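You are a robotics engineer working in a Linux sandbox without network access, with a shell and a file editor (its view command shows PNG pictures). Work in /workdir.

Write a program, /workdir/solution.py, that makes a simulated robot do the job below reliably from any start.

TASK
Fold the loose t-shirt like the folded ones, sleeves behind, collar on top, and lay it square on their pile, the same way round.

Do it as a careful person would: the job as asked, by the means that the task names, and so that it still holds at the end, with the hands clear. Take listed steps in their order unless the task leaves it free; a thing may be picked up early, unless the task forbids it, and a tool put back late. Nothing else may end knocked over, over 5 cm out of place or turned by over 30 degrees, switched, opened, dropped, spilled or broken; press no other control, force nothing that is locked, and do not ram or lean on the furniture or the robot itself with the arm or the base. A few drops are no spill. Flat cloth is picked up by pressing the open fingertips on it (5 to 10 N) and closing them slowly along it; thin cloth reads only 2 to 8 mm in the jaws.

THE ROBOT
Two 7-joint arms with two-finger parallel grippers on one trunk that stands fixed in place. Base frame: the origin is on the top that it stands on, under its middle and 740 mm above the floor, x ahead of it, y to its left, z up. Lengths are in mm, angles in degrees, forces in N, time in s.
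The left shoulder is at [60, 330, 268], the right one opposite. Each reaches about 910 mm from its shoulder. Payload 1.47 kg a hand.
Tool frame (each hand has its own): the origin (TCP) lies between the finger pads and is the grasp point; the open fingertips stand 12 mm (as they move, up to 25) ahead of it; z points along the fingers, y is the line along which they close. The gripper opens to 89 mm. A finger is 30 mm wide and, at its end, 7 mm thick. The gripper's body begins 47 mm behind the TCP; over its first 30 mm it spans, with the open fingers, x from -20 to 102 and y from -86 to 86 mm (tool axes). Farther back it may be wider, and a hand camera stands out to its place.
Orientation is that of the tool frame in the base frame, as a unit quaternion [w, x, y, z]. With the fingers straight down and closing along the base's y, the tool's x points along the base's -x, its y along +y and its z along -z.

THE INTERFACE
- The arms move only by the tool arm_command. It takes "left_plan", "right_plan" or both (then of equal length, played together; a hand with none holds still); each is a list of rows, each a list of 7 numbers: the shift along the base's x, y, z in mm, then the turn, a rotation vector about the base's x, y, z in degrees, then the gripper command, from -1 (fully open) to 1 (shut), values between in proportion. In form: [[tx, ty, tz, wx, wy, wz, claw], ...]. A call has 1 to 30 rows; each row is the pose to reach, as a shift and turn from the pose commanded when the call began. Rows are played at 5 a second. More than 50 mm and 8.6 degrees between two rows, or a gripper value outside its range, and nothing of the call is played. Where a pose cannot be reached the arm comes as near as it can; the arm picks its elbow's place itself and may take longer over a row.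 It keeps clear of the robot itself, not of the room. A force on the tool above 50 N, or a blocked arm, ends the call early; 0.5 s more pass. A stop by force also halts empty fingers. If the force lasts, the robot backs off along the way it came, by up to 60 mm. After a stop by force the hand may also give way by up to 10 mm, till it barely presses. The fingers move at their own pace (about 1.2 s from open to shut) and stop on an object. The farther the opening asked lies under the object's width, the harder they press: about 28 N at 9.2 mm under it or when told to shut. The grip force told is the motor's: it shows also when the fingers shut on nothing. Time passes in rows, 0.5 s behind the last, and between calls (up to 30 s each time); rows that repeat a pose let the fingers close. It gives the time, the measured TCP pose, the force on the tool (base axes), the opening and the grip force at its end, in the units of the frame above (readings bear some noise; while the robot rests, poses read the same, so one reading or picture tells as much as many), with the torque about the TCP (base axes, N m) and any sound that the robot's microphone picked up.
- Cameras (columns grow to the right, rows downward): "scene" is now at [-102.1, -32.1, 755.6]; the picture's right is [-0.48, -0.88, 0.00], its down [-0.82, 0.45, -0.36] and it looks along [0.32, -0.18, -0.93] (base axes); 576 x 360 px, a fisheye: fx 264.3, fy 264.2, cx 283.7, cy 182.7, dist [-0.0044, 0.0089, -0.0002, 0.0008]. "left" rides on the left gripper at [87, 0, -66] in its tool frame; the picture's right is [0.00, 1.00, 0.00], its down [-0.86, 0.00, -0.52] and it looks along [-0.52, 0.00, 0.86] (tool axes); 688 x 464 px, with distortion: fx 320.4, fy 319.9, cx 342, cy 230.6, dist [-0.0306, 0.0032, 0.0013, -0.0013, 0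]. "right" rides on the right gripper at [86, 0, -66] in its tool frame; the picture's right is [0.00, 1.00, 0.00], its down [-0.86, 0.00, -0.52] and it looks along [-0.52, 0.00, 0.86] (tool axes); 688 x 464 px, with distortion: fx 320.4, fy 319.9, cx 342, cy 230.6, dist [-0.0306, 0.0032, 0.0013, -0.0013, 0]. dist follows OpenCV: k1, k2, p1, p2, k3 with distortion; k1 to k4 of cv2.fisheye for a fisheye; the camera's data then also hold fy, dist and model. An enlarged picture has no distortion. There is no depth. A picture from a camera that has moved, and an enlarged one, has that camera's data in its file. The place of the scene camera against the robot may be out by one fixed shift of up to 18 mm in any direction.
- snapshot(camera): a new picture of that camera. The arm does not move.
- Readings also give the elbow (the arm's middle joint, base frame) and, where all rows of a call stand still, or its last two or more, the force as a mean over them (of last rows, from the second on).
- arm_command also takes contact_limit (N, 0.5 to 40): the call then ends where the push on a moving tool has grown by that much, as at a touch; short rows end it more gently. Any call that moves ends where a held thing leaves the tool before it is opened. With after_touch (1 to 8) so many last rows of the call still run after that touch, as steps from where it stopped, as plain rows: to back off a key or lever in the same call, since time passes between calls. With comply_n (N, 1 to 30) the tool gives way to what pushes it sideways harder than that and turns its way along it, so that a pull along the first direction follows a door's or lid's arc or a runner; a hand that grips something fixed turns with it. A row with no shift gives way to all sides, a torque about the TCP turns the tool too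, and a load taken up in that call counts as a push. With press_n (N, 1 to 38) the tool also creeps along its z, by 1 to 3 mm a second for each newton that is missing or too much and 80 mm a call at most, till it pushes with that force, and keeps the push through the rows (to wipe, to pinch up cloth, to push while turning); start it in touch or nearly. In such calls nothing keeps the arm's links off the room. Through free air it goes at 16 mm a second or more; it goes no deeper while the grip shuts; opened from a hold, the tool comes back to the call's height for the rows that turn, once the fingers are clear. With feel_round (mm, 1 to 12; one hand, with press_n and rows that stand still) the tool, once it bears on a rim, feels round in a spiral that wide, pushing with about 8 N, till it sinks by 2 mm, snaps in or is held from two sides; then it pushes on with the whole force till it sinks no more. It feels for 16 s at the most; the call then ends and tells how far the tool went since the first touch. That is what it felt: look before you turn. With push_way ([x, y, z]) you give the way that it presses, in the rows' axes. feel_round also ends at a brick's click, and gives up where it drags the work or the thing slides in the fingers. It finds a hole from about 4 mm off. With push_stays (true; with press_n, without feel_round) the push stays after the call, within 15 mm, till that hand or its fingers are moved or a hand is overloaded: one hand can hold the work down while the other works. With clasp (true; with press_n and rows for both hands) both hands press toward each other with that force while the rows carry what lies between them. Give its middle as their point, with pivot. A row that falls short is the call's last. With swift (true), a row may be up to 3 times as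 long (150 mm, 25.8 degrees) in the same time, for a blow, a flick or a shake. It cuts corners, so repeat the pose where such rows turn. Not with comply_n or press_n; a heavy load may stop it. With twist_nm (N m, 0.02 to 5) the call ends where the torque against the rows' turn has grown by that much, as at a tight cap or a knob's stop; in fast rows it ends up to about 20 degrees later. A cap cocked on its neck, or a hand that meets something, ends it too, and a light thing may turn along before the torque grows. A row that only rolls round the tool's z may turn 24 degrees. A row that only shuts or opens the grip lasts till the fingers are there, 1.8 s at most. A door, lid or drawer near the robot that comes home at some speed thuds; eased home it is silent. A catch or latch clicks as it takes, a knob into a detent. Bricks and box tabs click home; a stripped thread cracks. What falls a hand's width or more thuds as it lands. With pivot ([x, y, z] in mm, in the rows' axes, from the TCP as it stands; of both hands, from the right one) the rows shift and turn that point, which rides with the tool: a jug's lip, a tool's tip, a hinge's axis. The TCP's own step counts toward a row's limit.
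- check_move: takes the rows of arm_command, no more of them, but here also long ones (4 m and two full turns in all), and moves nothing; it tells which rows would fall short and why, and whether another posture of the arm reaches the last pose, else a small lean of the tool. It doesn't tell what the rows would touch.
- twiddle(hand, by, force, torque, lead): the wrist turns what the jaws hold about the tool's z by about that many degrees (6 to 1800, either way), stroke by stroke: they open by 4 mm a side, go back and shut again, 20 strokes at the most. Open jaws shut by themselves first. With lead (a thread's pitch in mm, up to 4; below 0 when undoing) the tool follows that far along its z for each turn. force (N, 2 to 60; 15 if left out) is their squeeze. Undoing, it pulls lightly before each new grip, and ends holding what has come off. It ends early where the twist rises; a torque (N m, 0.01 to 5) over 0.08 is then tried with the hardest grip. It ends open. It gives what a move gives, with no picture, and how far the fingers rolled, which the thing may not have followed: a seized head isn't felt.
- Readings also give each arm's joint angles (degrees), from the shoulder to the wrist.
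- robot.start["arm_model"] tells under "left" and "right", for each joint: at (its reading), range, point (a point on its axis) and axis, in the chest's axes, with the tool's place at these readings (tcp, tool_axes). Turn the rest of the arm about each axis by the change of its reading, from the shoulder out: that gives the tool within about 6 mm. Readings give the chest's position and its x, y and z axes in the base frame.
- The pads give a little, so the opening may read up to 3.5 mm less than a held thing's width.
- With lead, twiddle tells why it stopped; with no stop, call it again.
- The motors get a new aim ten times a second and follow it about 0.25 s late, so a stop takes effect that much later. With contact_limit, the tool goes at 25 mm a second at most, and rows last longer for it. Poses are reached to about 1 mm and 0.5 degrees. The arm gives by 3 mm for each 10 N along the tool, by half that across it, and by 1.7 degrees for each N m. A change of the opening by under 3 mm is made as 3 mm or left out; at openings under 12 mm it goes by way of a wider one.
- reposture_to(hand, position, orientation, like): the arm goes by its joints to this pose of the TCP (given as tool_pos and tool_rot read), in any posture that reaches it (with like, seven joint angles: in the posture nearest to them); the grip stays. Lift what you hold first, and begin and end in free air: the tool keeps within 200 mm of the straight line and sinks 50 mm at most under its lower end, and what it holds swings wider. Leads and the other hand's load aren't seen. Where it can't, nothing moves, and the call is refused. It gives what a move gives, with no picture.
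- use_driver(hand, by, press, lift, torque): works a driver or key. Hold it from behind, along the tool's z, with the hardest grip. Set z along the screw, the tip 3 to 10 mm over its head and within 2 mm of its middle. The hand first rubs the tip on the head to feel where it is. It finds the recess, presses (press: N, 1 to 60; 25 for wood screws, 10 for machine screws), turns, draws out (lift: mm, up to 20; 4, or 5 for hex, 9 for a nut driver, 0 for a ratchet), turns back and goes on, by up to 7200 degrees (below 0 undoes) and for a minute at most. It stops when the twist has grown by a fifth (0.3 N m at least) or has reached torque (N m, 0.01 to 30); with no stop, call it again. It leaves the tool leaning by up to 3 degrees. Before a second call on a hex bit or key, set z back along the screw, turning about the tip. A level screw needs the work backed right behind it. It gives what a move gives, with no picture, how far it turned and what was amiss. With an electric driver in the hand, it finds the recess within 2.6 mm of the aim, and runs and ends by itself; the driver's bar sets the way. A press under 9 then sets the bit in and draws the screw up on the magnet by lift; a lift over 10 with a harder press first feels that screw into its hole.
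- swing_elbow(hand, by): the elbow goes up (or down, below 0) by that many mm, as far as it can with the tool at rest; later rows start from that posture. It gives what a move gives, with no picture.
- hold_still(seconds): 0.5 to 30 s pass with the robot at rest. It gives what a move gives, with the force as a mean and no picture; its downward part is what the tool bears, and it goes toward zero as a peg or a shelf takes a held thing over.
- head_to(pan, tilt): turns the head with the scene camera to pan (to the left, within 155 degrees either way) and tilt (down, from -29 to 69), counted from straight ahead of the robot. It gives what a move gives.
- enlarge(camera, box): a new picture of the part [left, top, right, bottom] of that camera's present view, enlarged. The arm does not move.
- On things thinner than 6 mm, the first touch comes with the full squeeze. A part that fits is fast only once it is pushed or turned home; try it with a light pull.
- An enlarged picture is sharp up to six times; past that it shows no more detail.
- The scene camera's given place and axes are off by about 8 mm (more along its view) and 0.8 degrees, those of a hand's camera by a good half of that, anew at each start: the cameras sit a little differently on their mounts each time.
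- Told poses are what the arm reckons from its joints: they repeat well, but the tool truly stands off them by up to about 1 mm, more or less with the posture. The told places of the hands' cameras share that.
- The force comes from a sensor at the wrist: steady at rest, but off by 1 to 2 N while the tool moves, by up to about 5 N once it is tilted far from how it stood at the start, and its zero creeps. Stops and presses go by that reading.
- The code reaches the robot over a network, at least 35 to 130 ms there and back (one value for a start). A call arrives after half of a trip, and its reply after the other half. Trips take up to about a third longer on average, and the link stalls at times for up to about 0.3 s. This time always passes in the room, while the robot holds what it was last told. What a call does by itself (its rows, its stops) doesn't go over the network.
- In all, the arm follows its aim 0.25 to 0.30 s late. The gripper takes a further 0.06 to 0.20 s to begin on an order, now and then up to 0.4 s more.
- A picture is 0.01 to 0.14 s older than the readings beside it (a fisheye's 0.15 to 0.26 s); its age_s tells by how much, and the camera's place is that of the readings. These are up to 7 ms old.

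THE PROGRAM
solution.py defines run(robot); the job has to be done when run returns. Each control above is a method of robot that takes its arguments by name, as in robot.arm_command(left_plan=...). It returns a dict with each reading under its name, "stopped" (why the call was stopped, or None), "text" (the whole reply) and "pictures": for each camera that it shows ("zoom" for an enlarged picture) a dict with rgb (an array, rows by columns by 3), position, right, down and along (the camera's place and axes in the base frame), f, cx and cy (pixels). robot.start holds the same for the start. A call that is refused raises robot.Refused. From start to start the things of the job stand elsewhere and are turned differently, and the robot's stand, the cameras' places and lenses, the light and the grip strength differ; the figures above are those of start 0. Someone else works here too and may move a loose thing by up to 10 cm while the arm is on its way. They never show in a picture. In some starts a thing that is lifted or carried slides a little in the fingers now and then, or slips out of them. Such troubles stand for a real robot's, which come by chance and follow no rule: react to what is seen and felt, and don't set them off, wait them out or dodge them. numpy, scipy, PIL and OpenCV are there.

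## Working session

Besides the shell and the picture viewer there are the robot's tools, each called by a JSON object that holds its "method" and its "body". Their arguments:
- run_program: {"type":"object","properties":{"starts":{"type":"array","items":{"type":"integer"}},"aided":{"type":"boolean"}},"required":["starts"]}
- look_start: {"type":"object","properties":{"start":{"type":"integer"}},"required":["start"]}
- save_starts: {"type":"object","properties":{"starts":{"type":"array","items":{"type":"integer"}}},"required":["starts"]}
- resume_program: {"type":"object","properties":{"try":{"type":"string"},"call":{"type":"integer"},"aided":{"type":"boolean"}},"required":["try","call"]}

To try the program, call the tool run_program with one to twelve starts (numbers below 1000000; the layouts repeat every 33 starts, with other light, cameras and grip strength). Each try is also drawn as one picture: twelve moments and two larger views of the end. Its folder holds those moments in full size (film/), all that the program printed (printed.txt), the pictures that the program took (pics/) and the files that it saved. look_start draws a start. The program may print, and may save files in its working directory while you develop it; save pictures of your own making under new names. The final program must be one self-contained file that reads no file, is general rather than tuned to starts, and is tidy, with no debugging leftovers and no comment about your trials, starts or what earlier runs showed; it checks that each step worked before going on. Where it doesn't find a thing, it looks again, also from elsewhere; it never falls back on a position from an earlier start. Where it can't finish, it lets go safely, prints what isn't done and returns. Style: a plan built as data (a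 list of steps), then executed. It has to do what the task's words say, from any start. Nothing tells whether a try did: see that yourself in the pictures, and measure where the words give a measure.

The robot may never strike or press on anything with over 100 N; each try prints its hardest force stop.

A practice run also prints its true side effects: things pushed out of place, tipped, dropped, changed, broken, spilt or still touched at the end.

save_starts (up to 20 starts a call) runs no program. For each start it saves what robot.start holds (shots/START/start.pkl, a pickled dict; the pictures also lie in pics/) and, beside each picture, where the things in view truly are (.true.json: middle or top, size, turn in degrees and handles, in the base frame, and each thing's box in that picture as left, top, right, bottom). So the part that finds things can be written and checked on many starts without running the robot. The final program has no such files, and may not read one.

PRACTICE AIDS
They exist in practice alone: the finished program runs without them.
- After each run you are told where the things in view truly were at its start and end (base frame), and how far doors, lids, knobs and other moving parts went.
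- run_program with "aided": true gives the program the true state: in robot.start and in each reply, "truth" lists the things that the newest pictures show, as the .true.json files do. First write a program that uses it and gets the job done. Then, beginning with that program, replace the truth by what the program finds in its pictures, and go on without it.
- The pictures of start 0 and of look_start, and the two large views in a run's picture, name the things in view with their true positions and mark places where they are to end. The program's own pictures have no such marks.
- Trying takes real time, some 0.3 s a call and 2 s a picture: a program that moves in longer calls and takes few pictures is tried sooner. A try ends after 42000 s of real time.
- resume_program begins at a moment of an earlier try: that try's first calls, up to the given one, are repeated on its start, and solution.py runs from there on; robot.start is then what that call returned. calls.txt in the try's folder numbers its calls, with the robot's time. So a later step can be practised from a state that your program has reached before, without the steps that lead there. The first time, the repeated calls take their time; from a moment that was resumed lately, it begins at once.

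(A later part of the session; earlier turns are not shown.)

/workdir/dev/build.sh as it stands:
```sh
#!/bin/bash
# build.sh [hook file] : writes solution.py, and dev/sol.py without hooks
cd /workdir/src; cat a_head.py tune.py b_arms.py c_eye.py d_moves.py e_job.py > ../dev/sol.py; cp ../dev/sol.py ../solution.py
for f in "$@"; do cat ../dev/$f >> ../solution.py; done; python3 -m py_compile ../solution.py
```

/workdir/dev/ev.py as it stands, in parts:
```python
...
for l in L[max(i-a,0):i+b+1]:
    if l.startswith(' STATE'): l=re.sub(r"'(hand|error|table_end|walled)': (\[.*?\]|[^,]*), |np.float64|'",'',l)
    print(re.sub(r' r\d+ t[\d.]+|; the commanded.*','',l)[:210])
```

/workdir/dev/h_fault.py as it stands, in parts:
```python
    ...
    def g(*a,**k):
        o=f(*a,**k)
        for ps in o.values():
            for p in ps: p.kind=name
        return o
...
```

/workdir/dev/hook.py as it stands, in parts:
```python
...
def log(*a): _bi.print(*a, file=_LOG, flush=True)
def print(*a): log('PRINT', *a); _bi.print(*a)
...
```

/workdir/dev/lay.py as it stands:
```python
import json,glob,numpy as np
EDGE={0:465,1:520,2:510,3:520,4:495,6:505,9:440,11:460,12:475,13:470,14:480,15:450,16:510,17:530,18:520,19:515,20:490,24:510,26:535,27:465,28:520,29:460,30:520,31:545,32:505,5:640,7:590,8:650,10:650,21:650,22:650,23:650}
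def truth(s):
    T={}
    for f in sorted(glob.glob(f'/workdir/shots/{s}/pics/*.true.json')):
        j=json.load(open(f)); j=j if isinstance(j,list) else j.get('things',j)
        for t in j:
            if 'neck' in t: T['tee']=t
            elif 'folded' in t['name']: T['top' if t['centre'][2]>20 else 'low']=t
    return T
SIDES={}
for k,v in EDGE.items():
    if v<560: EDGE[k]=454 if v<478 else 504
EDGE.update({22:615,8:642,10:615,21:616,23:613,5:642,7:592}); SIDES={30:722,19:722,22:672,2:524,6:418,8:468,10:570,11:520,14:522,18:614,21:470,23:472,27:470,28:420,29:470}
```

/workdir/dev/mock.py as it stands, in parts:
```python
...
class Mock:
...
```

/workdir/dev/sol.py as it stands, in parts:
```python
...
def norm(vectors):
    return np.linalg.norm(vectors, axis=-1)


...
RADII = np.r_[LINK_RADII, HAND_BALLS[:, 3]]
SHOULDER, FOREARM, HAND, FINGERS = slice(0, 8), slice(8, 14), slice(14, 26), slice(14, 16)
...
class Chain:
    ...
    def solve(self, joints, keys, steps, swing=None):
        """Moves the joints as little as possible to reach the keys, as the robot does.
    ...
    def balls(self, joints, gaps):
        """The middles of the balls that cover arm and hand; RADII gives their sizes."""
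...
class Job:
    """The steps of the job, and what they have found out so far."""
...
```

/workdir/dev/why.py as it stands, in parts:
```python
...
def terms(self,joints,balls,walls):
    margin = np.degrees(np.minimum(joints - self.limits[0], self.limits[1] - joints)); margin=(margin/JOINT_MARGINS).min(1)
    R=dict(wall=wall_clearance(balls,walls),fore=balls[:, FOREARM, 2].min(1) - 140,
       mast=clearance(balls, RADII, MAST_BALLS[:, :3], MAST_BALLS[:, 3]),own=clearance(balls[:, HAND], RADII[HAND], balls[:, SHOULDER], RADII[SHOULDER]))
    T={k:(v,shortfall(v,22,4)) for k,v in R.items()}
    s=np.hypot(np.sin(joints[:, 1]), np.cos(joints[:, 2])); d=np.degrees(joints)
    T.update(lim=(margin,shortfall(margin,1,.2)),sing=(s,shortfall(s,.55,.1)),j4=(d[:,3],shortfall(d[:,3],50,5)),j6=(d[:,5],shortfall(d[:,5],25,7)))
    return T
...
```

```bash
cd /workdir/dev && bash build.sh && cat > t.py <<'E'
from mock import *; import re,glob
A=Job(Mock(0)).arms; print(np.degrees(A.chains['right'].limits))
def show(h,q):
    c=A.chains[h]; j=np.radians([q]); b=c.balls(j,[45]); g=norm(b[0,HAND,None]-b[0,None,SHOULDER])-RADII[HAND,None]-RADII[SHOULDER]; g2=norm(b[0,11:14,None]-b[0,None,:6])-RADII[11:14,None]-RADII[:6]
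    return g.min(),np.unravel_index(g.argmin(),g.shape),g2.min(),np.unravel_index(g2.argmin(),g2.shape),{k:round(float(v[0][0]),1) for k,v in c.terms(j,b,A.walls).items() if k in('fore','mast','wall')}
for h,q in [('right',[-82,68,133,164,-44,79,-57]),('right',[-66,98,105,168,-76,101,-42]),('right',[-64,110,102,168,-82,112,-40]),('right',[-84,51,158,181,-22,50,-35]),('left',[55,-49,24,181,24,48,96]),('right',[-74,58,96,168,-77,60,-46]),('left',[105,-30,-39,179,-39,30,146]),('left',[49,-19,17,175,14,24,107])]: print(h,q,*show(h,q))
c=A.chains['right']; j=np.radians([[-82,68,133,164,-44,79,-57]])
for z in (100,75,52,25,0): j,_=c.solve(j,np.array([[213,-161,z,-216,0,0,45]]),3); print(z,np.degrees(j[0]),show('right',np.degrees(j[0]))[:4:2])
R=[]
for f in glob.glob('/workdir/runs/02[12]*/log.txt'):
    for h,z,q in re.findall(r' ([lr])\[-?\d+,-?\d+,(\d+)\] F\S+ g\S+ q(\[\S+\])',open(f).read()):
        if int(z)<32 and eval(q)[3]>165: R.append((*show({'l':'left','r':'right'}[h],eval(q))[:4:2],h,q))
print(sorted(R)[:40:8]); print(sorted(R,key=lambda r:r[1])[:40:8]); print(sorted(R,key=lambda r:-eval(r[3])[3])[:40:8])
E
python3 t.py | sed 's/np.int64//g;s/np.float64//g' | sed -E 's/(\.[0-9])[0-9]+/\1/g'
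```

```text
[[-175. -116. -175.   -3. -175.  -95. -175.]
 [ 175.  118.  175.  181.  175.  178.  175.]]
right [-82, 68, 133, 164, -44, 79, -57] 72.2 ((5), (4)) 77.3 ((2), (4)) {'wall': 150.0, 'fore': 262.4, 'mast': 150.9}
right [-66, 98, 105, 168, -76, 101, -42] 63.5 ((10), (4)) 31.5 ((2), (4)) {'wall': 150.0, 'fore': 100.6, 'mast': 113.5}
right [-64, 110, 102, 168, -82, 112, -40] 61.9 ((10), (4)) 30.0 ((2), (4)) {'wall': 150.0, 'fore': 38.0, 'mast': 111.2}
right [-84, 51, 158, 181, -22, 50, -35] 92.0 ((3), (1)) 33.4 ((0), (4)) {'wall': 150.0, 'fore': 185.1, 'mast': 30.2}
left [55, -49, 24, 181, 24, 48, 96] 83.8 ((3), (1)) 24.0 ((0), (3)) {'wall': 18.7, 'fore': 180.3, 'mast': 112.6}
right [-74, 58, 96, 168, -77, 60, -46] 80.0 ((11), (4)) 27.9 ((2), (4)) {'wall': 150.0, 'fore': 132.0, 'mast': 118.2}
left [105, -30, -39, 179, -39, 30, 146] 104.5 ((3), (0)) 44.2 ((2), (3)) {'wall': 82.7, 'fore': 139.2, 'mast': 63.7}
left [49, -19, 17, 175, 14, 24, 107] 125.9 ((3), (0)) 58.3 ((0), (3)) {'wall': 76.1, 'fore': 138.4, 'mast': 98.4}
100 [-82.  66. 128. 167. -49.  74. -57.] ((79.0), (54.9))
75 [-83.  63. 123. 169. -53.  69. -56.] ((82.1), (39.4))
52 [-82.  59. 117. 171. -58.  64. -55.] ((80.3), (27.6))
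25 [-80.  54. 110. 172. -65.  57. -53.] ((79.1), (17.7))
0 [-75.  48. 102. 171. -71.  50. -50.] ((73.4), (13.6))
[((21.3), (54.5), 'l', '[75,-23,-23,177,-1,52,18]'), ((76.3), (38.1), 'l', '[-110,28,148,177,-23,45,14]'), ((79.7), (27.9), 'l', '[-76,62,96,168,-78,64,56]'), ((81.8), (44.2), 'l', '[111,-48,-68,179,-68,48,151]'), ((88.2), (44.2), 'l', '[104,-45,-65,179,-64,45,16]')]
[((114.5), (15.2), 'r', '[-23,-21,71,166,45,28,-127]'), ((80.0), (27.9), 'r', '[-74,58,96,168,-77,60,-46]'), ((49.8), (32.5), 'l', '[-52,61,94,167,-53,77,56]'), ((115.7), (35.6), 'r', '[-5,-18,55,170,37,25,-117]'), ((78.9), (39.1), 'l', '[112,-49,-67,180,-67,49,54]')]
[((97.0), (22.9), 'r', '[60,-26,24,181,25,25,110]'), ((103.2), (37.6), 'r', '[-98,26,157,180,-23,25,131]'), ((84.2), (44.2), 'l', '[112,-48,-68,179,-68,48,54]'), ((95.9), (49.4), 'l', '[119,-45,-66,178,-65,45,-15]'), ((112.9), (49.3), 'l', '[30,-22,-24,178,-22,23,-47]')]
```

```bash
cd /workdir; wc -l src/*.py; cat src/a_head.py; cat src/b_arms.py
```

```text
  205 src/a_head.py
  384 src/b_arms.py
  212 src/c_eye.py
  226 src/d_moves.py
  335 src/e_job.py
    1 src/tune.py
 1363 total
"""Fold the loose t-shirt like the folded ones and lay it on their pile.

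The heap is drawn out by a sleeve, stretched between both sleeves and then laid
face down by its hem. Both sides are folded in, the shoulders are folded down to
the hem, and the packet is carried to the pile by its folded edge. A pile that is
in the way or out of both hands' reach is slid aside under the fingertips and pushed
back afterwards. A hand camera measures the shirt before and after every move.

Lengths are in mm, angles in degrees and forces in N, in the robot's base frame.
"""
from collections import namedtuple
from contextlib import suppress
from itertools import product

import cv2
import numpy as np
from scipy import ndimage
from scipy.optimize import least_squares
from scipy.spatial.transform import Rotation

# The robot.
SIDE = {"left": 1, "right": -1}
OTHER = {"left": "right", "right": "left"}
BASE = {hand: np.array([60.0, 330.0 * side]) for hand, side in SIDE.items()}
BASE_RADIUS = 63
OPEN = 89                # widest opening of the fingers
TIP = 25                 # nearly shut fingertips stand this far ahead of the TCP
HOVER = 130              # fingertip height at which work on the table begins and ends
REAR = -150              # no link goes farther back than the head's mast does

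# The shirt, flat: (across, along) from the middle of its hem.
SHIRT_LENGTH = 428
HEM_WIDTH = 305
PRINT_TO_COLLAR = 120
SITE_HALF_WIDTH = 245    # the room that it takes to each side
# The shirt, folded.
PILE_WIDTH, PILE_LENGTH, PILE_HEIGHT = 189, 229, 42
STACK_HEIGHT = 58        # of the pile with this shirt on it
PRINT_TO_MIDDLE = 34     # from the middle of the chest print to that of the pile
PACKET_LENGTH = 237      # before it is carried, which draws it together a little


class Trouble(Exception):
    """A move could not be made, or did not have its effect."""


class NoWay(Trouble):
    """The arms have no safe way to make a move."""


class Undone(Trouble):
    """The shirt is out of shape and has to be spread out anew."""


class Lost(Trouble):
    """The shirt is not on the table, so it has to be looked for on the pile."""


class Askew(Trouble):
    """The folded shirt has been taken off the pile again and has to be laid on it anew."""


# ---------------------------------------------------------------- geometry

def wrap(angle):
    return (angle + 180) % 360 - 180


def direction(angle):
    return np.array([np.cos(np.radians(angle)), np.sin(np.radians(angle))])


def bearing(vector):
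    return float(np.degrees(np.arctan2(vector[1], vector[0])))


def norm(vectors):
    return np.linalg.norm(vectors, axis=-1)


def shortfall(value, wanted, tolerance):
    """A cost: 0 down to `wanted`, 1 at `tolerance` below it, and rising fast."""
    return (np.maximum(wanted - value, 0) / tolerance) ** 2


class Frame:
    """A place on the table, with an `along` axis and an `across` axis to its left."""

    def __init__(self, origin, heading):
        self.origin, self.heading = np.asarray(origin, float), wrap(heading)
        self.along, self.across = direction(heading), direction(heading + 90)

    def at(self, across, along):
        return (self.origin + np.multiply.outer(across, self.across)
                + np.multiply.outer(along, self.along))

    def local(self, points):
        offset = points - self.origin
        return offset @ self.across, offset @ self.along

    def shifted(self, across, along):
        return Frame(self.at(across, along), self.heading)

    def sides(self):
        """Each hand, with the side of this frame (1 for its left) that it is on."""
        return [(hand, side if self.along[0] > 0 else -side) for hand, side in SIDE.items()]


def pile_distance(pile, points):
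    """How far the points lie outside the pile's rectangle (negative inside)."""
    across, along = pile.local(points)
    across, along = abs(across) - PILE_WIDTH / 2, abs(along) - PILE_LENGTH / 2
    inside = np.minimum(np.maximum(across, along), 0)
    return np.hypot(np.maximum(across, 0), np.maximum(along, 0)) + inside


def pile_corners(pile):
    return pile.at(np.array([1, 1, -1, -1]) * PILE_WIDTH / 2,
                   np.array([1, -1, 1, -1]) * PILE_LENGTH / 2)


def tool_poses(keys):
    """TCP positions and tool orientations for keys as a Path holds them."""
    keys = np.atleast_2d(keys)
    zero = np.zeros(len(keys))
    lean = Rotation.from_rotvec(np.c_[keys[:, 5], -keys[:, 4], zero], degrees=True)
    yaw = Rotation.from_rotvec(np.c_[zero, zero, keys[:, 3] + 180], degrees=True)
    turn = lean * yaw * Rotation.from_rotvec([0, np.pi, 0])
    return keys[:, :3] - turn.apply([0, 0, TIP]), turn


class Path:
    """One way for a hand to make a move; `cost` says how much less it is liked.

    A key is [x, y, z, yaw, lean x, lean y, opening]: the place of the fingertips,
    the bearing of the hand's camera, and the angle by which the fingers point off
    the vertical, as a vector on the table.
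    """

    def __init__(self, xy, z, yaw, lean=(0, 0), gap=OPEN, cost=0.0):
        self.keys = [np.array([*xy, z, yaw, *lean, gap], float)]
        self.rows = [1]
        self.cost = cost

    def to(self, xy=None, z=None, turn=0, lean=None, gap=None, pace=42, rows=1):
        """Adds a key, reached at `pace` mm a row and in at least `rows` rows."""
        key = self.keys[-1].copy()
        key[3] += turn
        for part, value in ((slice(0, 2), xy), (2, z), (slice(4, 6), lean), (6, gap)):
            if value is not None:
                key[part] = value
        change = key - self.keys[-1]
        self.rows.append(int(np.ceil(max(rows, norm(change[:3]) / pace, norm(change[3:6]) / 8))))
        self.keys.append(key)
        return self

    def arc(self, xy, z, height, steps, lean=(0, 0)):
        """Adds half an ellipse that ends at `xy`, `z`, leaning by `lean` more."""
        start = self.keys[-1]
        for share in np.arange(1, steps + 1) / steps:
            self.to(start[:2] + (xy - start[:2]) * (1 - np.cos(np.pi * share)) / 2,
                    start[2] + (z - start[2]) * share + height * np.sin(np.pi * share),
                    lean=start[4:6] + np.multiply(lean, share))
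        return self

    def down(self, z):
        """Adds coming down to z, in two parts: the second could meet the pile."""
        return self.to(z=max(z, PILE_HEIGHT) + 10).to(z=z, rows=2)

    def settle(self, z):
        """Moves the keys at which the fingertips touch down to the height felt there."""
        planned = self.keys[SHUT_KEY][2]
        for key in self.keys:
            if key[2] == planned:
                key[2] = z

    def release(self, away=(0, 0), stroke=False):
        """Adds letting go and rising with a shift by `away`, or stroking the cloth that way."""
        xy, z = self.keys[-1][:2], self.keys[-1][2]
        self.to(xy + away if stroke else xy, z + 2, gap=20 if stroke else 32, rows=3)
        return self.to(xy + away, z + 40, rows=2).to(z=z + HOVER)


def pinch_path(xy, yaw, lean=(0, 0), surface=0.5, gap=45, cost=0.0):
    """A path that sets the open fingertips on cloth at height `surface` and shuts them."""
    touch = surface + 15 * np.sin(np.radians(norm(lean)))
    return Path(xy, surface + HOVER, yaw, lean, gap, cost).down(touch).to(gap=0)


DOWN_KEY = 2             # the key at which a path has come down
SHUT_KEY = 3             # the key of a pinch_path at which the fingers have shut


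def row_counts(paths):
    """How many rows lead to each key when the paths are played in step."""
    return np.max([path.rows for path in paths], axis=0, initial=1)


def sample(paths, counts, first, last):
    """The rows that take the paths through keys first..last: [path, row, 7]."""
    keys = np.array([path.keys for path in paths])
    return np.stack([keys[:, i] - (keys[:, i] - keys[:, i - 1]) * left / counts[i]
                     for i in range(first, last + 1) for left in range(counts[i])[::-1]], axis=1)


# ---------------------------------------------------------------- arms

# Balls [x, y, z, radius] that cover the head's mast, and a hand in its tool frame.
MAST_BALLS = np.array([[0, 0, 15, 40], [45, 0, 72, 28], [0, 0, 80, 35], [-125, 0, 760, 70]]
                      + [[-0.2 * z, 0, 85 + z, 28] for z in range(60, 660, 60)])
HAND_BALLS = np.array([[0, 0, 8, 17], [0, 0, 8, 17], [0, 22, -45, 24], [0, -22, -45, 24],
                       [0, 20, -85, 36], [0, -20, -85, 36], [90, 0, -78, 23],
                       [55, 0, -108, 14], [-42, 0, -105, 24], [0, 0, -135, 46],
                       [0, 0, -195, 44], [0, 0, -260, 44]], float)
FINGER_TRAVEL = np.array([0.5, -0.5, 0.45, -0.45] + [0] * 8)
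LINK_RADII = np.array([60, 50, 50, 55, 50, 50, 50, 50, 65, 60, 50, 45, 45, 45], float)
RADII = np.r_[LINK_RADII, HAND_BALLS[:, 3]]
SHOULDER, FOREARM, HAND, FINGERS = slice(0, 8), slice(8, 14), slice(14, 26), slice(14, 16)
JOINT_MARGINS = np.array([16, 16, 32, 3, 16, 16, 16])
WORST_COST = 30          # no move that costs more is made
ALOFT = 280              # with the fingertips higher, an elbow may be swung in mid-move

# A path with the posture it begins in, the swing that the elbow is kept at (or NaN),
# and the arm's balls along it.
Course = namedtuple("Course", "cost path start swing balls")


def clearance(balls, radii, others, other_radii):
    """The smallest distance between two sets of balls, over their last axis."""
    squares = ((balls ** 2).sum(-1)[..., None] + (others ** 2).sum(-1)[..., None, :]
               - 2 * balls @ np.swapaxes(others, -1, -2))
    return (np.sqrt(abs(squares)) - radii[:, None] - other_radii).min(axis=(-2, -1))


def wall_clearance(balls, walls):
    """How far an arm's balls keep within the walls behind and ahead."""
    return np.minimum(balls[..., 0] - RADII - walls[0], walls[1] - balls[..., 0] - RADII).min(-1)


class Chain:
    """The kinematics of one arm, for many postures (in radians) at once."""

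    def __init__(self, hand, start):
        model, chest = start["arm_model"][hand], np.array(start["chest position"])
        self.hand, self.mirror = hand, -SIDE[hand]
        self.axes = np.array(model["axis"]) / norm(model["axis"])[:, None]
        self.points, self.tcp = chest + model["point"], chest + model["tcp"]
        self.tool = np.array(model["tool_axes"]).T
        self.zero, self.limits = np.radians(model["at"]), np.radians(model["range"]).T
        self.shunned = []        # postures from which a move has not gone as planned

    def forward(self, joints):
        """TCP, tool axes, and a point and the axis of every joint."""
        turn, shift = np.tile(np.eye(3), (len(joints), 1, 1)), np.zeros((len(joints), 3))
        points, axes = [], []
        for axis, point, angle in zip(self.axes, self.points, (joints - self.zero).T):
            points.append(turn @ point + shift)
            axes.append(turn @ axis)
            turn = turn @ Rotation.from_rotvec(np.outer(angle, axis)).as_matrix()
            shift = points[-1] - turn @ point
        return turn @ self.tcp + shift, turn @ self.tool, np.stack(points, 1), np.stack(axes, 1)

    def elbow(self, points, axes):
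        """The elbow's swing about the line from shoulder to wrist, and each joint's part in it."""
        upper, line = points[:, 3] - points[:, 1], points[:, 5] - points[:, 1]
        line *= self.mirror / norm(line)[:, None]
        outward, tangent = np.cross(line, [0, 0, 1]), np.cross(line, upper)
        angle = np.arctan2((upper * outward).sum(1), (tangent * outward).sum(1))
        rates = (np.cross(axes, upper[:, None]) * tangent[:, None]).sum(2) * (np.arange(7) < 3)
        return angle, rates / norm(tangent)[:, None] ** 2

    def solve(self, joints, keys, steps, swing=None):
        """Moves the joints as little as possible to reach the keys, as the robot does.

        With `swing`, the elbow also goes toward that angle (in radians) outward from its
        highest place. Returns the joints and the tool's remaining error.
        """
        places, turns = tool_poses(keys)
        for _ in range(steps):
            tcp, tool, points, axes = self.forward(joints)
            error = np.c_[(places - tcp) / 1000,
                          (turns * Rotation.from_matrix(tool).inv()).as_rotvec()]
            effect = np.dstack([np.cross(axes, tcp[:, None] - points) / 1000, axes])
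            if swing is not None:
                angle, rates = self.elbow(points, axes)
                effect = np.dstack([effect, rates])
                error = np.c_[error, np.clip(swing - angle, -0.11, 0.11)]
            normal = effect.transpose(0, 2, 1) @ effect + 1e-4 * np.eye(error.shape[1])
            change = (effect @ np.linalg.solve(normal, error[..., None]))[..., 0]
            joints = joints + change / np.maximum(abs(change).max(1, keepdims=True) / 0.5, 1)
        return joints, norm(error[:, :6]) * 1000

    def swinging(self, joints, keys, swing):
        """Postures that take the elbow back to its swing in small steps, the tool at rest."""
        steps = [joints]
        for _ in range(4):
            steps.append(self.solve(steps[-1], keys, 3, swing)[0])
        return steps[1:]

    def postures(self, keys):
        """Postures all round the elbow's swing for each key: joints, swings, key indices."""
        index, swing, branch = np.array(list(product(
            range(len(keys)), range(-60, 61, 10), (1, -1)))).T
        keys, swing = keys[index], np.radians(swing)
        reach = keys[:, :2] - BASE[self.hand]
        azimuth = self.mirror * np.degrees(np.arctan2(reach[:, 1], reach[:, 0]))
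        ahead = np.clip((norm(reach) - 500) / 375, -0.5, 0.5) * np.cos(swing)
        aside = np.degrees(np.arctan2(branch * np.sin(swing), branch * ahead))
        tilt = branch * np.degrees(np.arcsin(np.hypot(np.sin(swing), ahead)))
        seeds = np.tile([0.0, 0, 0, 115, 0, 70, 0], (len(keys), 1))
        seeds[:, [0, 1, 2, 6]] = np.c_[azimuth - aside, tilt, aside,
                                       azimuth - self.mirror * keys[:, 3]]
        joints, error = self.solve(np.radians(seeds), keys, 12, swing)
        joints = np.radians(wrap(np.degrees(joints)))
        good = (error < 1) & (joints > self.limits[0]).all(1) & (joints < self.limits[1]).all(1)
        return joints[good], swing[good], index[good]

    def balls(self, joints, gaps):
        """The middles of the balls that cover arm and hand; RADII gives their sizes."""
        tcp, tool, points, axes = self.forward(joints)
        shoulder, elbow, wrist = points[:, 1], points[:, 3], points[:, 5]
        up, housing, upper, _, fore, pitch, _ = self.mirror * axes.transpose(1, 0, 2)
        links = [shoulder - 250 * up, shoulder - 170 * up, shoulder - 90 * up, shoulder,
                 shoulder + 80 * housing, shoulder + 80 * housing + 110 * upper,
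                 shoulder + 120 * upper, shoulder + 210 * upper,
                 elbow, wrist - 290 * fore, wrist - 190 * fore,
                 wrist - 95 * fore - 65 * pitch, wrist - 65 * pitch, wrist]
        hand = HAND_BALLS[:, :3] + np.outer(gaps, FINGER_TRAVEL)[..., None] * [0, 1, 0]
        hand = tcp[:, None] + hand @ tool.transpose(0, 2, 1)
        return np.concatenate([np.stack(links, 1), hand], axis=1)

    def strain(self, joints, balls, walls):
        """The cost of nearing joint limits, singular postures, walls and the robot."""
        margin = np.degrees(np.minimum(joints - self.limits[0], self.limits[1] - joints))
        room = np.min([
            wall_clearance(balls, walls),
            balls[:, FOREARM, 2].min(1) - 140,
            clearance(balls, RADII, MAST_BALLS[:, :3], MAST_BALLS[:, 3]),
            clearance(balls[:, HAND], RADII[HAND], balls[:, SHOULDER], RADII[SHOULDER])], axis=0)
        return (shortfall(room, 22, 4) + shortfall(margin / JOINT_MARGINS, 1, 0.2).max(1)
                + shortfall(np.hypot(np.sin(joints[:, 1]), np.cos(joints[:, 2])), 0.55, 0.1)
                + shortfall(np.degrees(joints[:, 3]), 50, 5)
                + shortfall(np.degrees(joints[:, 5]), 25, 7))

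    def transit(self, start, goals):
        """The balls along the way from one posture to others: [goal, moment, ball, 3]."""
        return np.stack([self.balls(start + share * (goals - start), [OPEN] * len(goals))
                         for share in np.linspace(0, 1, 9)], axis=1)

    def courses(self, paths, counts, now, walls):
        """Follows every path from every posture, and gives the cheapest courses."""
        starts, swings, index = self.postures(np.array([path.keys[0] for path in paths]))
        if not len(index):
            return []
        way = self.transit(now, starts)[:, 1:-1]
        fixed = (np.array([path.cost for path in paths])[index] + 0.25 * norm(starts - now)
                 + sum(8 * (norm(starts - posture) < 0.6) for posture in self.shunned)
                 + shortfall(wall_clearance(way, walls).min(1), 12, 3)
                 + np.minimum(shortfall(way[:, :, FINGERS, 2].min((1, 2)), 100, 15), 6))
        trial = np.tile(np.arange(len(index)), 3)
        swings = np.r_[swings * np.nan, swings, swings * 0]
        fixed, worst, joints, trace = fixed[trial] + 3 * np.isfinite(swings), 0, starts[trial], []
        for key in range(len(counts)):
            for keys in sample(paths, counts, key, key).transpose(1, 0, 2):
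                keys = keys[index[trial]]
                joints, error = self.solve(joints, keys, 3)
                trace.append(self.balls(joints, keys[:, 6]))
                worst = np.maximum(worst, self.strain(joints, trace[-1], walls) + error ** 2)
            held = np.isfinite(swings) & (keys[:, 2] > ALOFT)
            if key and held.any():
                joints[held] = self.swinging(joints[held], keys[held], swings[held])[-1]
            alive = fixed + worst < WORST_COST
            if not alive.any():
                return []
            trial, swings, fixed, worst, joints, *trace = (
                values[alive] for values in (trial, swings, fixed, worst, joints, *trace))
        return [Course(fixed[i] + worst[i], paths[index[trial[i]]], starts[trial[i]], swings[i],
                       np.array([balls[i] for balls in trace]))
                for i in np.argsort(fixed + worst)[:24]]


class Arms:
    """Chooses among paths and postures, and plays them on the robot."""

    def __init__(self, robot):
        self.robot, self.reading = robot, robot.start
        self.chains = {hand: Chain(hand, robot.start) for hand in SIDE}
        self.walls = (REAR, np.inf)
        self.aim = {hand: self.measured(hand) for hand in SIDE}
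        self.courses = {}

    def measured(self, hand):
        """The key at which the hand stands."""
        turn = Rotation.from_quat(np.roll(self.reading[hand + "_tool_rot"], -1))
        fingers = turn.apply([0, 0, 1])
        lean = direction(bearing(fingers)) * np.degrees(np.arccos(np.clip(-fingers[2], -1, 1)))
        upright = Rotation.from_rotvec([-lean[1], lean[0], 0], degrees=True) * turn
        return np.array([*(self.reading[hand + "_tool_pos"] + TIP * fingers),
                         bearing(upright.apply([1, 0, 0])), *lean, self.gap(hand)])

    def gap(self, hand):
        return self.reading[hand + "_finger_gap"]

    def holds(self, hand):
        return 1.8 < self.gap(hand) < 16

    def force(self, hand):
        return np.array(self.reading[hand + "_force"])

    def joints(self, hand):
        return np.radians(self.reading[hand + "_joint angles"])

    def rank(self, options):
        """The safe pairs of courses for {hand: paths}; a hand without paths is parked."""
        counts = row_counts([path for paths in options.values() for path in paths])
        left, right = (
            self.chains[hand].courses(options.get(hand, [Path((340, 420 * side), 300, 0)]),
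                                      counts if hand in options else [1],
                                      self.joints(hand), self.walls)
            for hand, side in SIDE.items())
        pairs = []
        for one, other in product(left, right):
            apart = clearance(one.balls, RADII, other.balls, RADII).min()
            cost = one.cost + other.cost + shortfall(apart, 30, 5)
            if cost < WORST_COST:
                pairs.append((cost, {"left": one, "right": other}, list(options)))
        return pairs

    def choices(self, *alternatives):
        """The ways to make a move, best first. Less liked paths are weighed only at need."""
        costs = [path.cost for options in alternatives for paths in options.values()
                 for path in paths]
        for limit in (1, 4, np.inf):
            liked = [{hand: [path for path in paths if path.cost <= limit]
                      for hand, paths in options.items()} for options in alternatives]
            ranked = sorted((pair for options in liked if all(options.values())
                             for pair in self.rank(options)), key=lambda pair: pair[0])
            if max(costs, default=0) <= limit or ranked and ranked[0][0] < limit + 5:
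                return ranked

    def stage(self, *alternatives):
        """Brings the hands to the start of the best paths on offer, and returns those."""
        for _, courses, working in self.choices(*alternatives)[:40]:
            if all(self.reposture(hand, courses[hand].path.keys[0], courses[hand].start)
                   for hand in self.order(courses, working)):
                self.courses = {hand: courses[hand] for hand in working}
                paths = {hand: courses[hand].path for hand in working}
                if any(abs(self.gap(hand) - path.keys[0][6]) > 5 for hand, path in paths.items()):
                    self.send({hand: path.keys[:1] for hand, path in paths.items()})
                return paths
        raise NoWay("the arms have no safe way to make the move")

    def order(self, courses, working):
        """The order in which the hands go to their starts, so that they do not meet."""
        way = {hand: self.chains[hand].transit(self.joints(hand), course.start[None])[0]
               for hand, course in courses.items()}
        room = {hand: min(clearance(way[hand][1:], RADII, way[other][0], RADII).min(),
                          clearance(way[hand][-1], RADII, way[other], RADII).min())
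                for hand, other in OTHER.items()}
        first = max(room, key=room.get)
        if room[first] < 15 and working:
            self.park()
        return first, OTHER[first]

    def reposture(self, hand, key, joints):
        """Goes to the key through free air. False if the robot refuses."""
        if (abs(joints - self.joints(hand)).max() < 0.15
                and norm(wrap(key - self.aim[hand])[:6]) < 0.5):
            return True
        places, turns = tool_poses(key)
        try:
            reply = self.robot.reposture_to(
                hand=hand, position=places[0].tolist(), like=np.degrees(joints).tolist(),
                orientation=np.roll(turns.as_quat()[0], 1).tolist())
        except self.robot.Refused:
            return False
        self.take(reply, {hand: key})
        return True

    def take(self, reply, aims, may_stop=False):
        """Notes a move's reply, and checks that the hands came to their aims."""
        self.reading = reply
        self.aim.update(aims)
        short = [hand for hand, key in aims.items() if norm(self.measured(hand)[:3] - key[:3]) > 12]
        if reply["stopped"] or short:
            self.aim.update({hand: self.measured(hand) for hand in aims})
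            if may_stop:
                return
            for hand in set(short) & set(self.courses):
                if "left the tool" not in (reply["stopped"] or ""):
                    self.chains[hand].shunned.append(self.courses[hand].start)
            raise Trouble(reply["stopped"] or "a hand fell short of its aim")

    def send(self, rows, **limits):
        """Plays {hand: keys}, one row for each key."""
        for first in range(0, max(map(len, rows.values())), 30):
            plans, aims = {}, {}
            for hand, keys in rows.items():
                keys = np.array(keys[first:first + 30])
                (place, turn), (places, turns) = tool_poses(self.aim[hand]), tool_poses(keys)
                plans[hand + "_plan"] = np.c_[
                    places - place, (turns * turn.inv()).as_rotvec(degrees=True),
                    np.clip(1 - 2 * keys[:, 6] / OPEN, -1, 1)].tolist()
                aims[hand] = keys[-1]
            self.take(self.robot.arm_command(**plans, **limits), aims, may_stop=bool(limits))

    def play(self, paths, first=1, last=None, **limits):
        """Takes {hand: path} in step through keys first..last, steadying the elbows aloft."""
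        counts = row_counts(paths.values())
        last = len(counts) - 1 if last is None else last
        for key in range(first, last + 1):
            steadied = [hand for hand, course in self.courses.items() if hand in paths
                        and np.isfinite(course.swing) and paths[hand].keys[key][2] > ALOFT]
            if steadied or key == last:
                self.send(dict(zip(paths, sample(paths.values(), counts, first, key))), **limits)
                first = key + 1
            for hand in steadied:
                for joints in self.chains[hand].swinging(self.joints(hand)[None], self.aim[hand],
                                                         self.courses[hand].swing):
                    self.reposture(hand, self.aim[hand], joints[0])

    def here(self, hand):
        """A path that begins where the hand is."""
        x, y, z, yaw, *lean, gap = self.aim[hand]
        return Path((x, y), z, yaw, lean, gap)

    def descend(self, paths):
        """Brings staged paths down, stopping gently at a touch. False if there was one."""
        self.play(paths, last=DOWN_KEY - 1)
        self.play(paths, DOWN_KEY, DOWN_KEY, contact_limit=15)
        return not self.reading["stopped"]

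    def press(self, paths, force):
        """Plays staged paths until their fingertips bear on the cloth with `force`."""
        unloaded = {hand: self.force(hand)[2] for hand in paths}
        self.descend(paths)
        for _ in range(30):
            excess = {hand: self.force(hand)[2] - unloaded[hand] - force for hand in paths}
            fixes = {hand: self.here(hand).to(z=self.aim[hand][2] + np.clip(over / 2, -2.5, 3))
                     for hand, over in excess.items() if not -0.35 <= over / force <= 0.6}
            if not fixes:
                break
            if any(self.aim[hand][2] < paths[hand].keys[SHUT_KEY][2] - 22 for hand in fixes):
                raise Trouble("the fingertips found nothing to bear on")
            self.play(fixes)
        for hand, path in paths.items():
            path.settle(self.aim[hand][2])

    def pinch(self, paths):
        """Plays staged pinch paths until the fingers have shut on cloth."""
        self.press(paths, 7)
        self.play(paths, SHUT_KEY, SHUT_KEY)
        if not all(map(self.holds, paths)):
            raise Trouble("the fingers caught no cloth")

    def pull_taut(self, paths, key):
        """Moves the hands toward a key until the cloth is taut, and keeps that span after."""
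        self.play(paths, key, key, contact_limit=4)
        if not all(map(self.holds, paths)):
            raise Trouble("the cloth slipped out of the fingers")
        for hand, path in paths.items():
            way = (path.keys[key] - path.keys[key - 1])[:2]
            shift = self.aim[hand][:2] - path.keys[key][:2] - 3 * way / norm(way)
            for later in path.keys[key:]:
                later[:2] += shift

    def put_back(self, paths):
        """Takes the hands back along their paths, from where they are to where they pinched."""
        counts = row_counts(paths.values())
        rows = sample(paths.values(), counts, SHUT_KEY + 1, len(counts) - 1)
        aims = np.array([self.aim[hand] for hand in paths])
        reached = norm((rows - aims[:, None])[..., :3]).sum(0).argmin()
        if any(map(self.holds, paths)):
            self.send(dict(zip(paths, rows[:, reached::-1])))

    def park(self):
        self.stage({})

    def let_go(self):
        """Lowers whatever is held, opens the fingers and lifts them clear."""
        self.courses = {}
        held = list(filter(self.holds, SIDE))
        if held:
            self.play({hand: self.here(hand).to(z=min(self.aim[hand][2], 110), gap=0)
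                       for hand in held})
        self.play({hand: self.here(hand).to(gap=max(self.gap(hand), 45))
                   .to(z=max(self.aim[hand][2], HOVER + PILE_HEIGHT)) for hand in SIDE})
```

```bash
cd /workdir; cat src/d_moves.py
```

```text
# ---------------------------------------------------------------- moves
# Each function gives {hand: paths}: the ways in which one move can be made.

def shared_out(pair):
    """The ways in which the hands can share two frames without crossing."""
    return [dict(zip(SIDE, (one, other))) for one, other in (pair, pair[::-1])
            if one.origin[1] > other.origin[1] - 60]


def drawing_out(hand, tip, surface, tail):
    """Lifts the shirt by a tip and lays it out in a line, from `tail` to that frame's right."""
    paths = []
    for yaw, tilt, reach in product((0, 180, 40, -40, 140, -140), (0, 15, -15, 28), (0, 30)):
        lean = reach * direction(bearing(tail.origin - BASE[hand]))
        skew = wrap(2 * yaw) / 2
        path = pinch_path(tip.at(0, -20), tip.heading + yaw, tilt * direction(tip.heading + skew),
                          surface, cost=abs(skew) / 9 + abs(tilt) / 5 + reach / 30)
        path.to(tip.at(0, -70), surface + 170, lean=(0, 0))
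        path.to(tail.at(-10, 0), 455, wrap(tail.heading - tip.heading), lean)
        paths.append(path.to(tail.at(40, 0), 405).to(tail.at(-395, 0), 16, lean=(0, 0)).release())
    return {hand: paths}


TAUT_KEY = SHUT_KEY + 2  # toward this key, stretching and laying pull the cloth taut


def stretching(tips, site, table_end):
    """Hangs the shirt between two tips and lays it down with its lower edge open."""
    span = np.clip(norm(tips["left"].origin - tips["right"].origin) - 60, 210, 400)
    far = min(table_end - 45, 450) - site.origin[0]
    options = {hand: [] for hand in SIDE}
    for (hand, side), yaw, stoop in product(SIDE.items(), (0, 180, 35, -35), (0, 25)):
        tip, out = tips[hand], side * 235
        path = pinch_path(tip.at(0, -13), tip.heading + yaw, surface=2.5,
                          cost=stoop / 25 + 3 * (yaw % 180 > 0))
        path.to(site.at(side * span / 2, 380 - site.origin[0]), 355,
                wrap(site.heading + side * 90 - tip.heading))
        path.to(site.at(out, 380 - site.origin[0]), pace=4.5)
        path.to(site.at(out, far - 240), 335, lean=-stoop * site.along)
        path.to(site.at(out, far - 20), 130, lean=(0, 0))
        options[hand].append(path.to(site.at(out, far), 25).release())
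    return options


def laying_flat(tips, site, table_end, walled):
    """Lifts the shirt by two neighbouring corners and draws it flat, the rest trailing.

    Where there is no wall, it is drawn in over the table's edge.
    """
    line = tips["left"].origin - tips["right"].origin
    span, turn = np.clip(norm(line) - 50, 210, 260), wrap(site.heading + 90 - bearing(line))
    end = table_end - site.origin[0]
    if walled:
        way = [(end - 55, 435, 25), (end - 65, 395, 25), (355, 365, 10), (130, 125, -10)]
    else:
        way = [(end + 50, 395, 15), (end + 50, 175, 0), (end - 60, 55, 0)]
    options = {hand: [] for hand in SIDE}
    yaws, tilts = (90, -90, 60, -60, 120, -120), (0, 15, -15)
    for (hand, side), yaw, tilt in product(SIDE.items(), yaws, tilts):
        tip = tips[hand]
        path = pinch_path(tip.at(0, -18), tip.heading + yaw, tilt * direction(tip.heading + yaw),
                          cost=abs(tilt) / 5 + abs(abs(yaw) - 90) / 7)
        path.to(site.at(side * span / 2, 260), 425, turn, (0, 0))
        path.to(site.at(side * 141, 260), pace=4.5)
        for along, z, lean in way:
            path.to(site.at(side * 142, along), z, lean=lean * site.along)
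        path.to(site.at(side * 143, 24), 15, lean=-22 * site.along)
        options[hand].append(path.release(10 * site.along))
    return options


def folding_side(body, side, sleeve, hem):
    """Folds one side of the shirt on to the back; `sleeve` and `hem` are where it is held."""
    options = {hand: [] for hand in SIDE}
    for (hand, hand_side), flip, tilt in product(SIDE.items(), (0, 180), (0, -12, 12, -20)):
        (across, along), slack = (sleeve, 32) if hand_side == side else (hem, 13)
        target = PILE_WIDTH + slack - across
        path = pinch_path(body.at(side * across, along), body.heading + flip, tilt * body.along,
                          cost=abs(tilt) / 5)
        path.arc(body.at(side * target, along), 13, 0.44 * (across - target), 8)
        options[hand].append(path.release())
    return options


def folding_half(body, length, pull, cost):
    """Folds the shoulders down to the hem, after drawing the shirt along by `pull`."""
    grip = length - 40
    options = {hand: [] for hand in SIDE}
    for (hand, side), skew, stoop in product(SIDE.items(), (0, 15), (0, 15)):
        outward = body.heading + side * (90 - skew)
        path = pinch_path(body.at(side * 78, grip), outward, -4 * direction(outward),
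                          surface=1, gap=66, cost=cost + skew / 8 + stoop / 5)
        path.to(body.at(side * 81, grip + pull), 25, pace=25)
        path.arc(body.at(side * 81, pull + 17), 22, 120, 12, -stoop * body.along)
        options[hand].append(path.release(-25 * body.along, stroke=True))
    return options


def sliding(way, surface):
    """For each hand: sets the spread fingertips on the first frame and leads it along `way`."""
    paths = []
    for yaw, tilt in product((0, 90, 180, -90), (0, 14, -14, 26, -26)):
        touch = surface - 13 + 0.27 * abs(tilt)
        path = Path(way[0].origin, surface + HOVER, way[0].heading + yaw,
                    tilt * direction(way[0].heading + yaw), cost=yaw % 180 / 45 + abs(tilt) / 7)
        path.down(touch)
        for last, place in zip(way, way[1:]):
            path.to(place.origin, turn=wrap(place.heading - last.heading),
                    lean=tilt * direction(place.heading + yaw), pace=18)
        paths.append(path.to(z=surface + HOVER))
    return [{hand: paths} for hand in SIDE]


def pushing(pile, goal):
    """For each hand: pushes the pile at its foot to `goal`, which lies on one of its axes."""
    way = Frame(pile.origin, bearing(goal.origin - pile.origin))
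    distance = norm(goal.origin - pile.origin)
    face = -(PILE_LENGTH if abs(way.along @ pile.along) > 0.7 else PILE_WIDTH) / 2
    paths = []
    for flip, tilt, aside in product((0, 180), (18, 26, 10, 0), (0, 30, -30)):
        touch = face - 15 + 0.26 * tilt
        path = Path(way.at(aside, touch - 25), HOVER + PILE_HEIGHT, way.heading + flip,
                    tilt * way.along, cost=abs(tilt - 18) / 3 + abs(aside) / 7)
        path.down(0.27 * tilt - 10)
        path.to(way.at(aside, touch + distance), pace=14).to(way.at(aside, touch + distance - 25))
        paths.append(path.to(z=HOVER + PILE_HEIGHT))
    return [{hand: paths} for hand in SIDE]


def turning_round(packet, goal):
    """Slides the packet to `goal` while it turns, either way round."""
    middle, half = (packet.origin + goal.origin) / 2, (packet.heading + goal.heading) / 2
    return [options for turn in (0, 180)
            for options in sliding([packet, Frame(middle, half + turn), goal], 8)]


def carrying(fold, surface, target, top, stoop, recline):
    """Hangs the packet from the ends of its folded edge and lays it down, collar first.

    `fold` and `target` lie in the middle of that edge, at heights `surface` and `top`,
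    and head for the collar. The fingers point that way by `stoop` as the packet touches
    down, and by `recline` at the end.
    """
    turn, high = wrap(target.heading - fold.heading), PILE_HEIGHT + 255
    lifted, entry = fold.shifted(0, 60), target.shifted(0, PILE_LENGTH + 15)
    over = target.shifted(0, PILE_LENGTH / 2)
    way = [(lifted, surface + 170, 0), (lifted, high, 0)]
    way += [(Frame(lifted.origin + share * (over.origin - lifted.origin),
                   fold.heading + share * turn), high, 0) for share in (1 / 3, 2 / 3, 1)]
    way += [(entry, top + 245, stoop), (entry, top + 215, stoop),
            (target.shifted(0, PILE_LENGTH - 60), top + 175, stoop),
            (target.shifted(0, 18), top + 20, recline)]
    options = {hand: [] for hand in SIDE}
    tilts = (4, 4), (15, 15), (-8, -8), (4, 25), (15, 38), (4, -15)
    lags = (0, 0.6) if abs(turn) > 10 else (0,)
    for (hand, side), (tilt, later), lag in product(fold.sides(), tilts, lags):
        cost = (abs(tilt - 4) / 8 + abs(later - tilt) / 12 + lag * abs(turn) / 10
                + stoop / 60 + abs(recline - 20) / 25)
        path = pinch_path(fold.at(side * 76, 14), fold.heading + side * 90,
                          -side * tilt * fold.across, surface + 4, gap=56, cost=cost)
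        heading = fold.heading
        for (place, z, lean), slant in zip(way, np.interp(range(9), (1, 4), (tilt, later))):
            path.to(place.at(side * 78, 0), z, (1 - lag) * wrap(place.heading - heading),
                    lean * place.along - side * slant * place.across, pace=25)
            heading = place.heading
        options[hand].append(path.release(-max(recline, 15) * target.along))
    return options


def carries(fold, surface, goal, top):
    """All ways to carry the packet so that its middle comes to lie on `goal`."""
    target = goal.shifted(0, -PILE_LENGTH / 2)
    leans = (0, 20), (0, 0), (0, -20), (25, 20), (45, 20), (25, 0), (45, 0)
    return [carrying(fold, surface, target, top, stoop, recline) for stoop, recline in leans]


# ---------------------------------------------------------------- room to work

def folding_site(table_end, walled):
    """The frame at the hem of the flat shirt."""
    return Frame((np.clip(table_end - (505 if walled else 420), 55, 115), 0), 0)


def packet_place(table_end, walled):
    """Where the packet is best carried from; it then heads about as the pile does."""
    if walled:
        return Frame((table_end - 175, 0), 0)
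    return Frame((min(table_end - 175, 285), 0), 180)


def berth(pile):
    """The nearest place for the pile beside the flat shirt that both hands can reach."""
    x, y = pile.origin
    skew = wrap(2 * pile.heading) / 2
    heading = pile.heading - np.clip(skew - np.clip(skew, -8, 8), -15, 15)
    nearest = SITE_HALF_WIDTH + pile_corners(Frame((0, 0), heading))[:, 1].max()
    return Frame((np.clip(x, 315, 345), np.sign(y) * np.clip(abs(y), nearest, 385)), heading)


def way_round_base(start, goal):
    """A way between two places of the pile that keeps it clear of the arm's base."""
    near, far = sorted((start, goal), key=lambda place: place.origin[0])
    return [start, Frame((far.origin[0], near.origin[1]), near.heading), goal]


def next_stop(pile, home):
    """Where the pile is pushed to on its way home: sideways first, then lengthways."""
    across, along = pile.local(home.origin)
    if abs(across) > 20:
        return pile.shifted(across, 0)
    return pile.shifted(0, along - 10 * np.sign(along))


def drawing_line(pile, table_end, walled):
    """Where the tail of the drawn-out shirt should lie, to keep it off the pile."""
    lines = []
    for x, y in product(range(250, int(table_end) - (150 if walled else 100), 20),
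                        range(30, 311, 20)):
        tail = Frame((x, y), 0)
        line = tail.at(np.linspace(0, -400, 12), -25)
        reach = min(norm(line - base).min() for base in BASE.values())
        lines.append((abs(x - 330) / 40 + abs(y - 150) / 100 + shortfall(reach, 300, 15)
                      + shortfall(pile_distance(pile, line).min(), 130, 15), tail))
    return min(lines, key=lambda line: line[0])[1]
```

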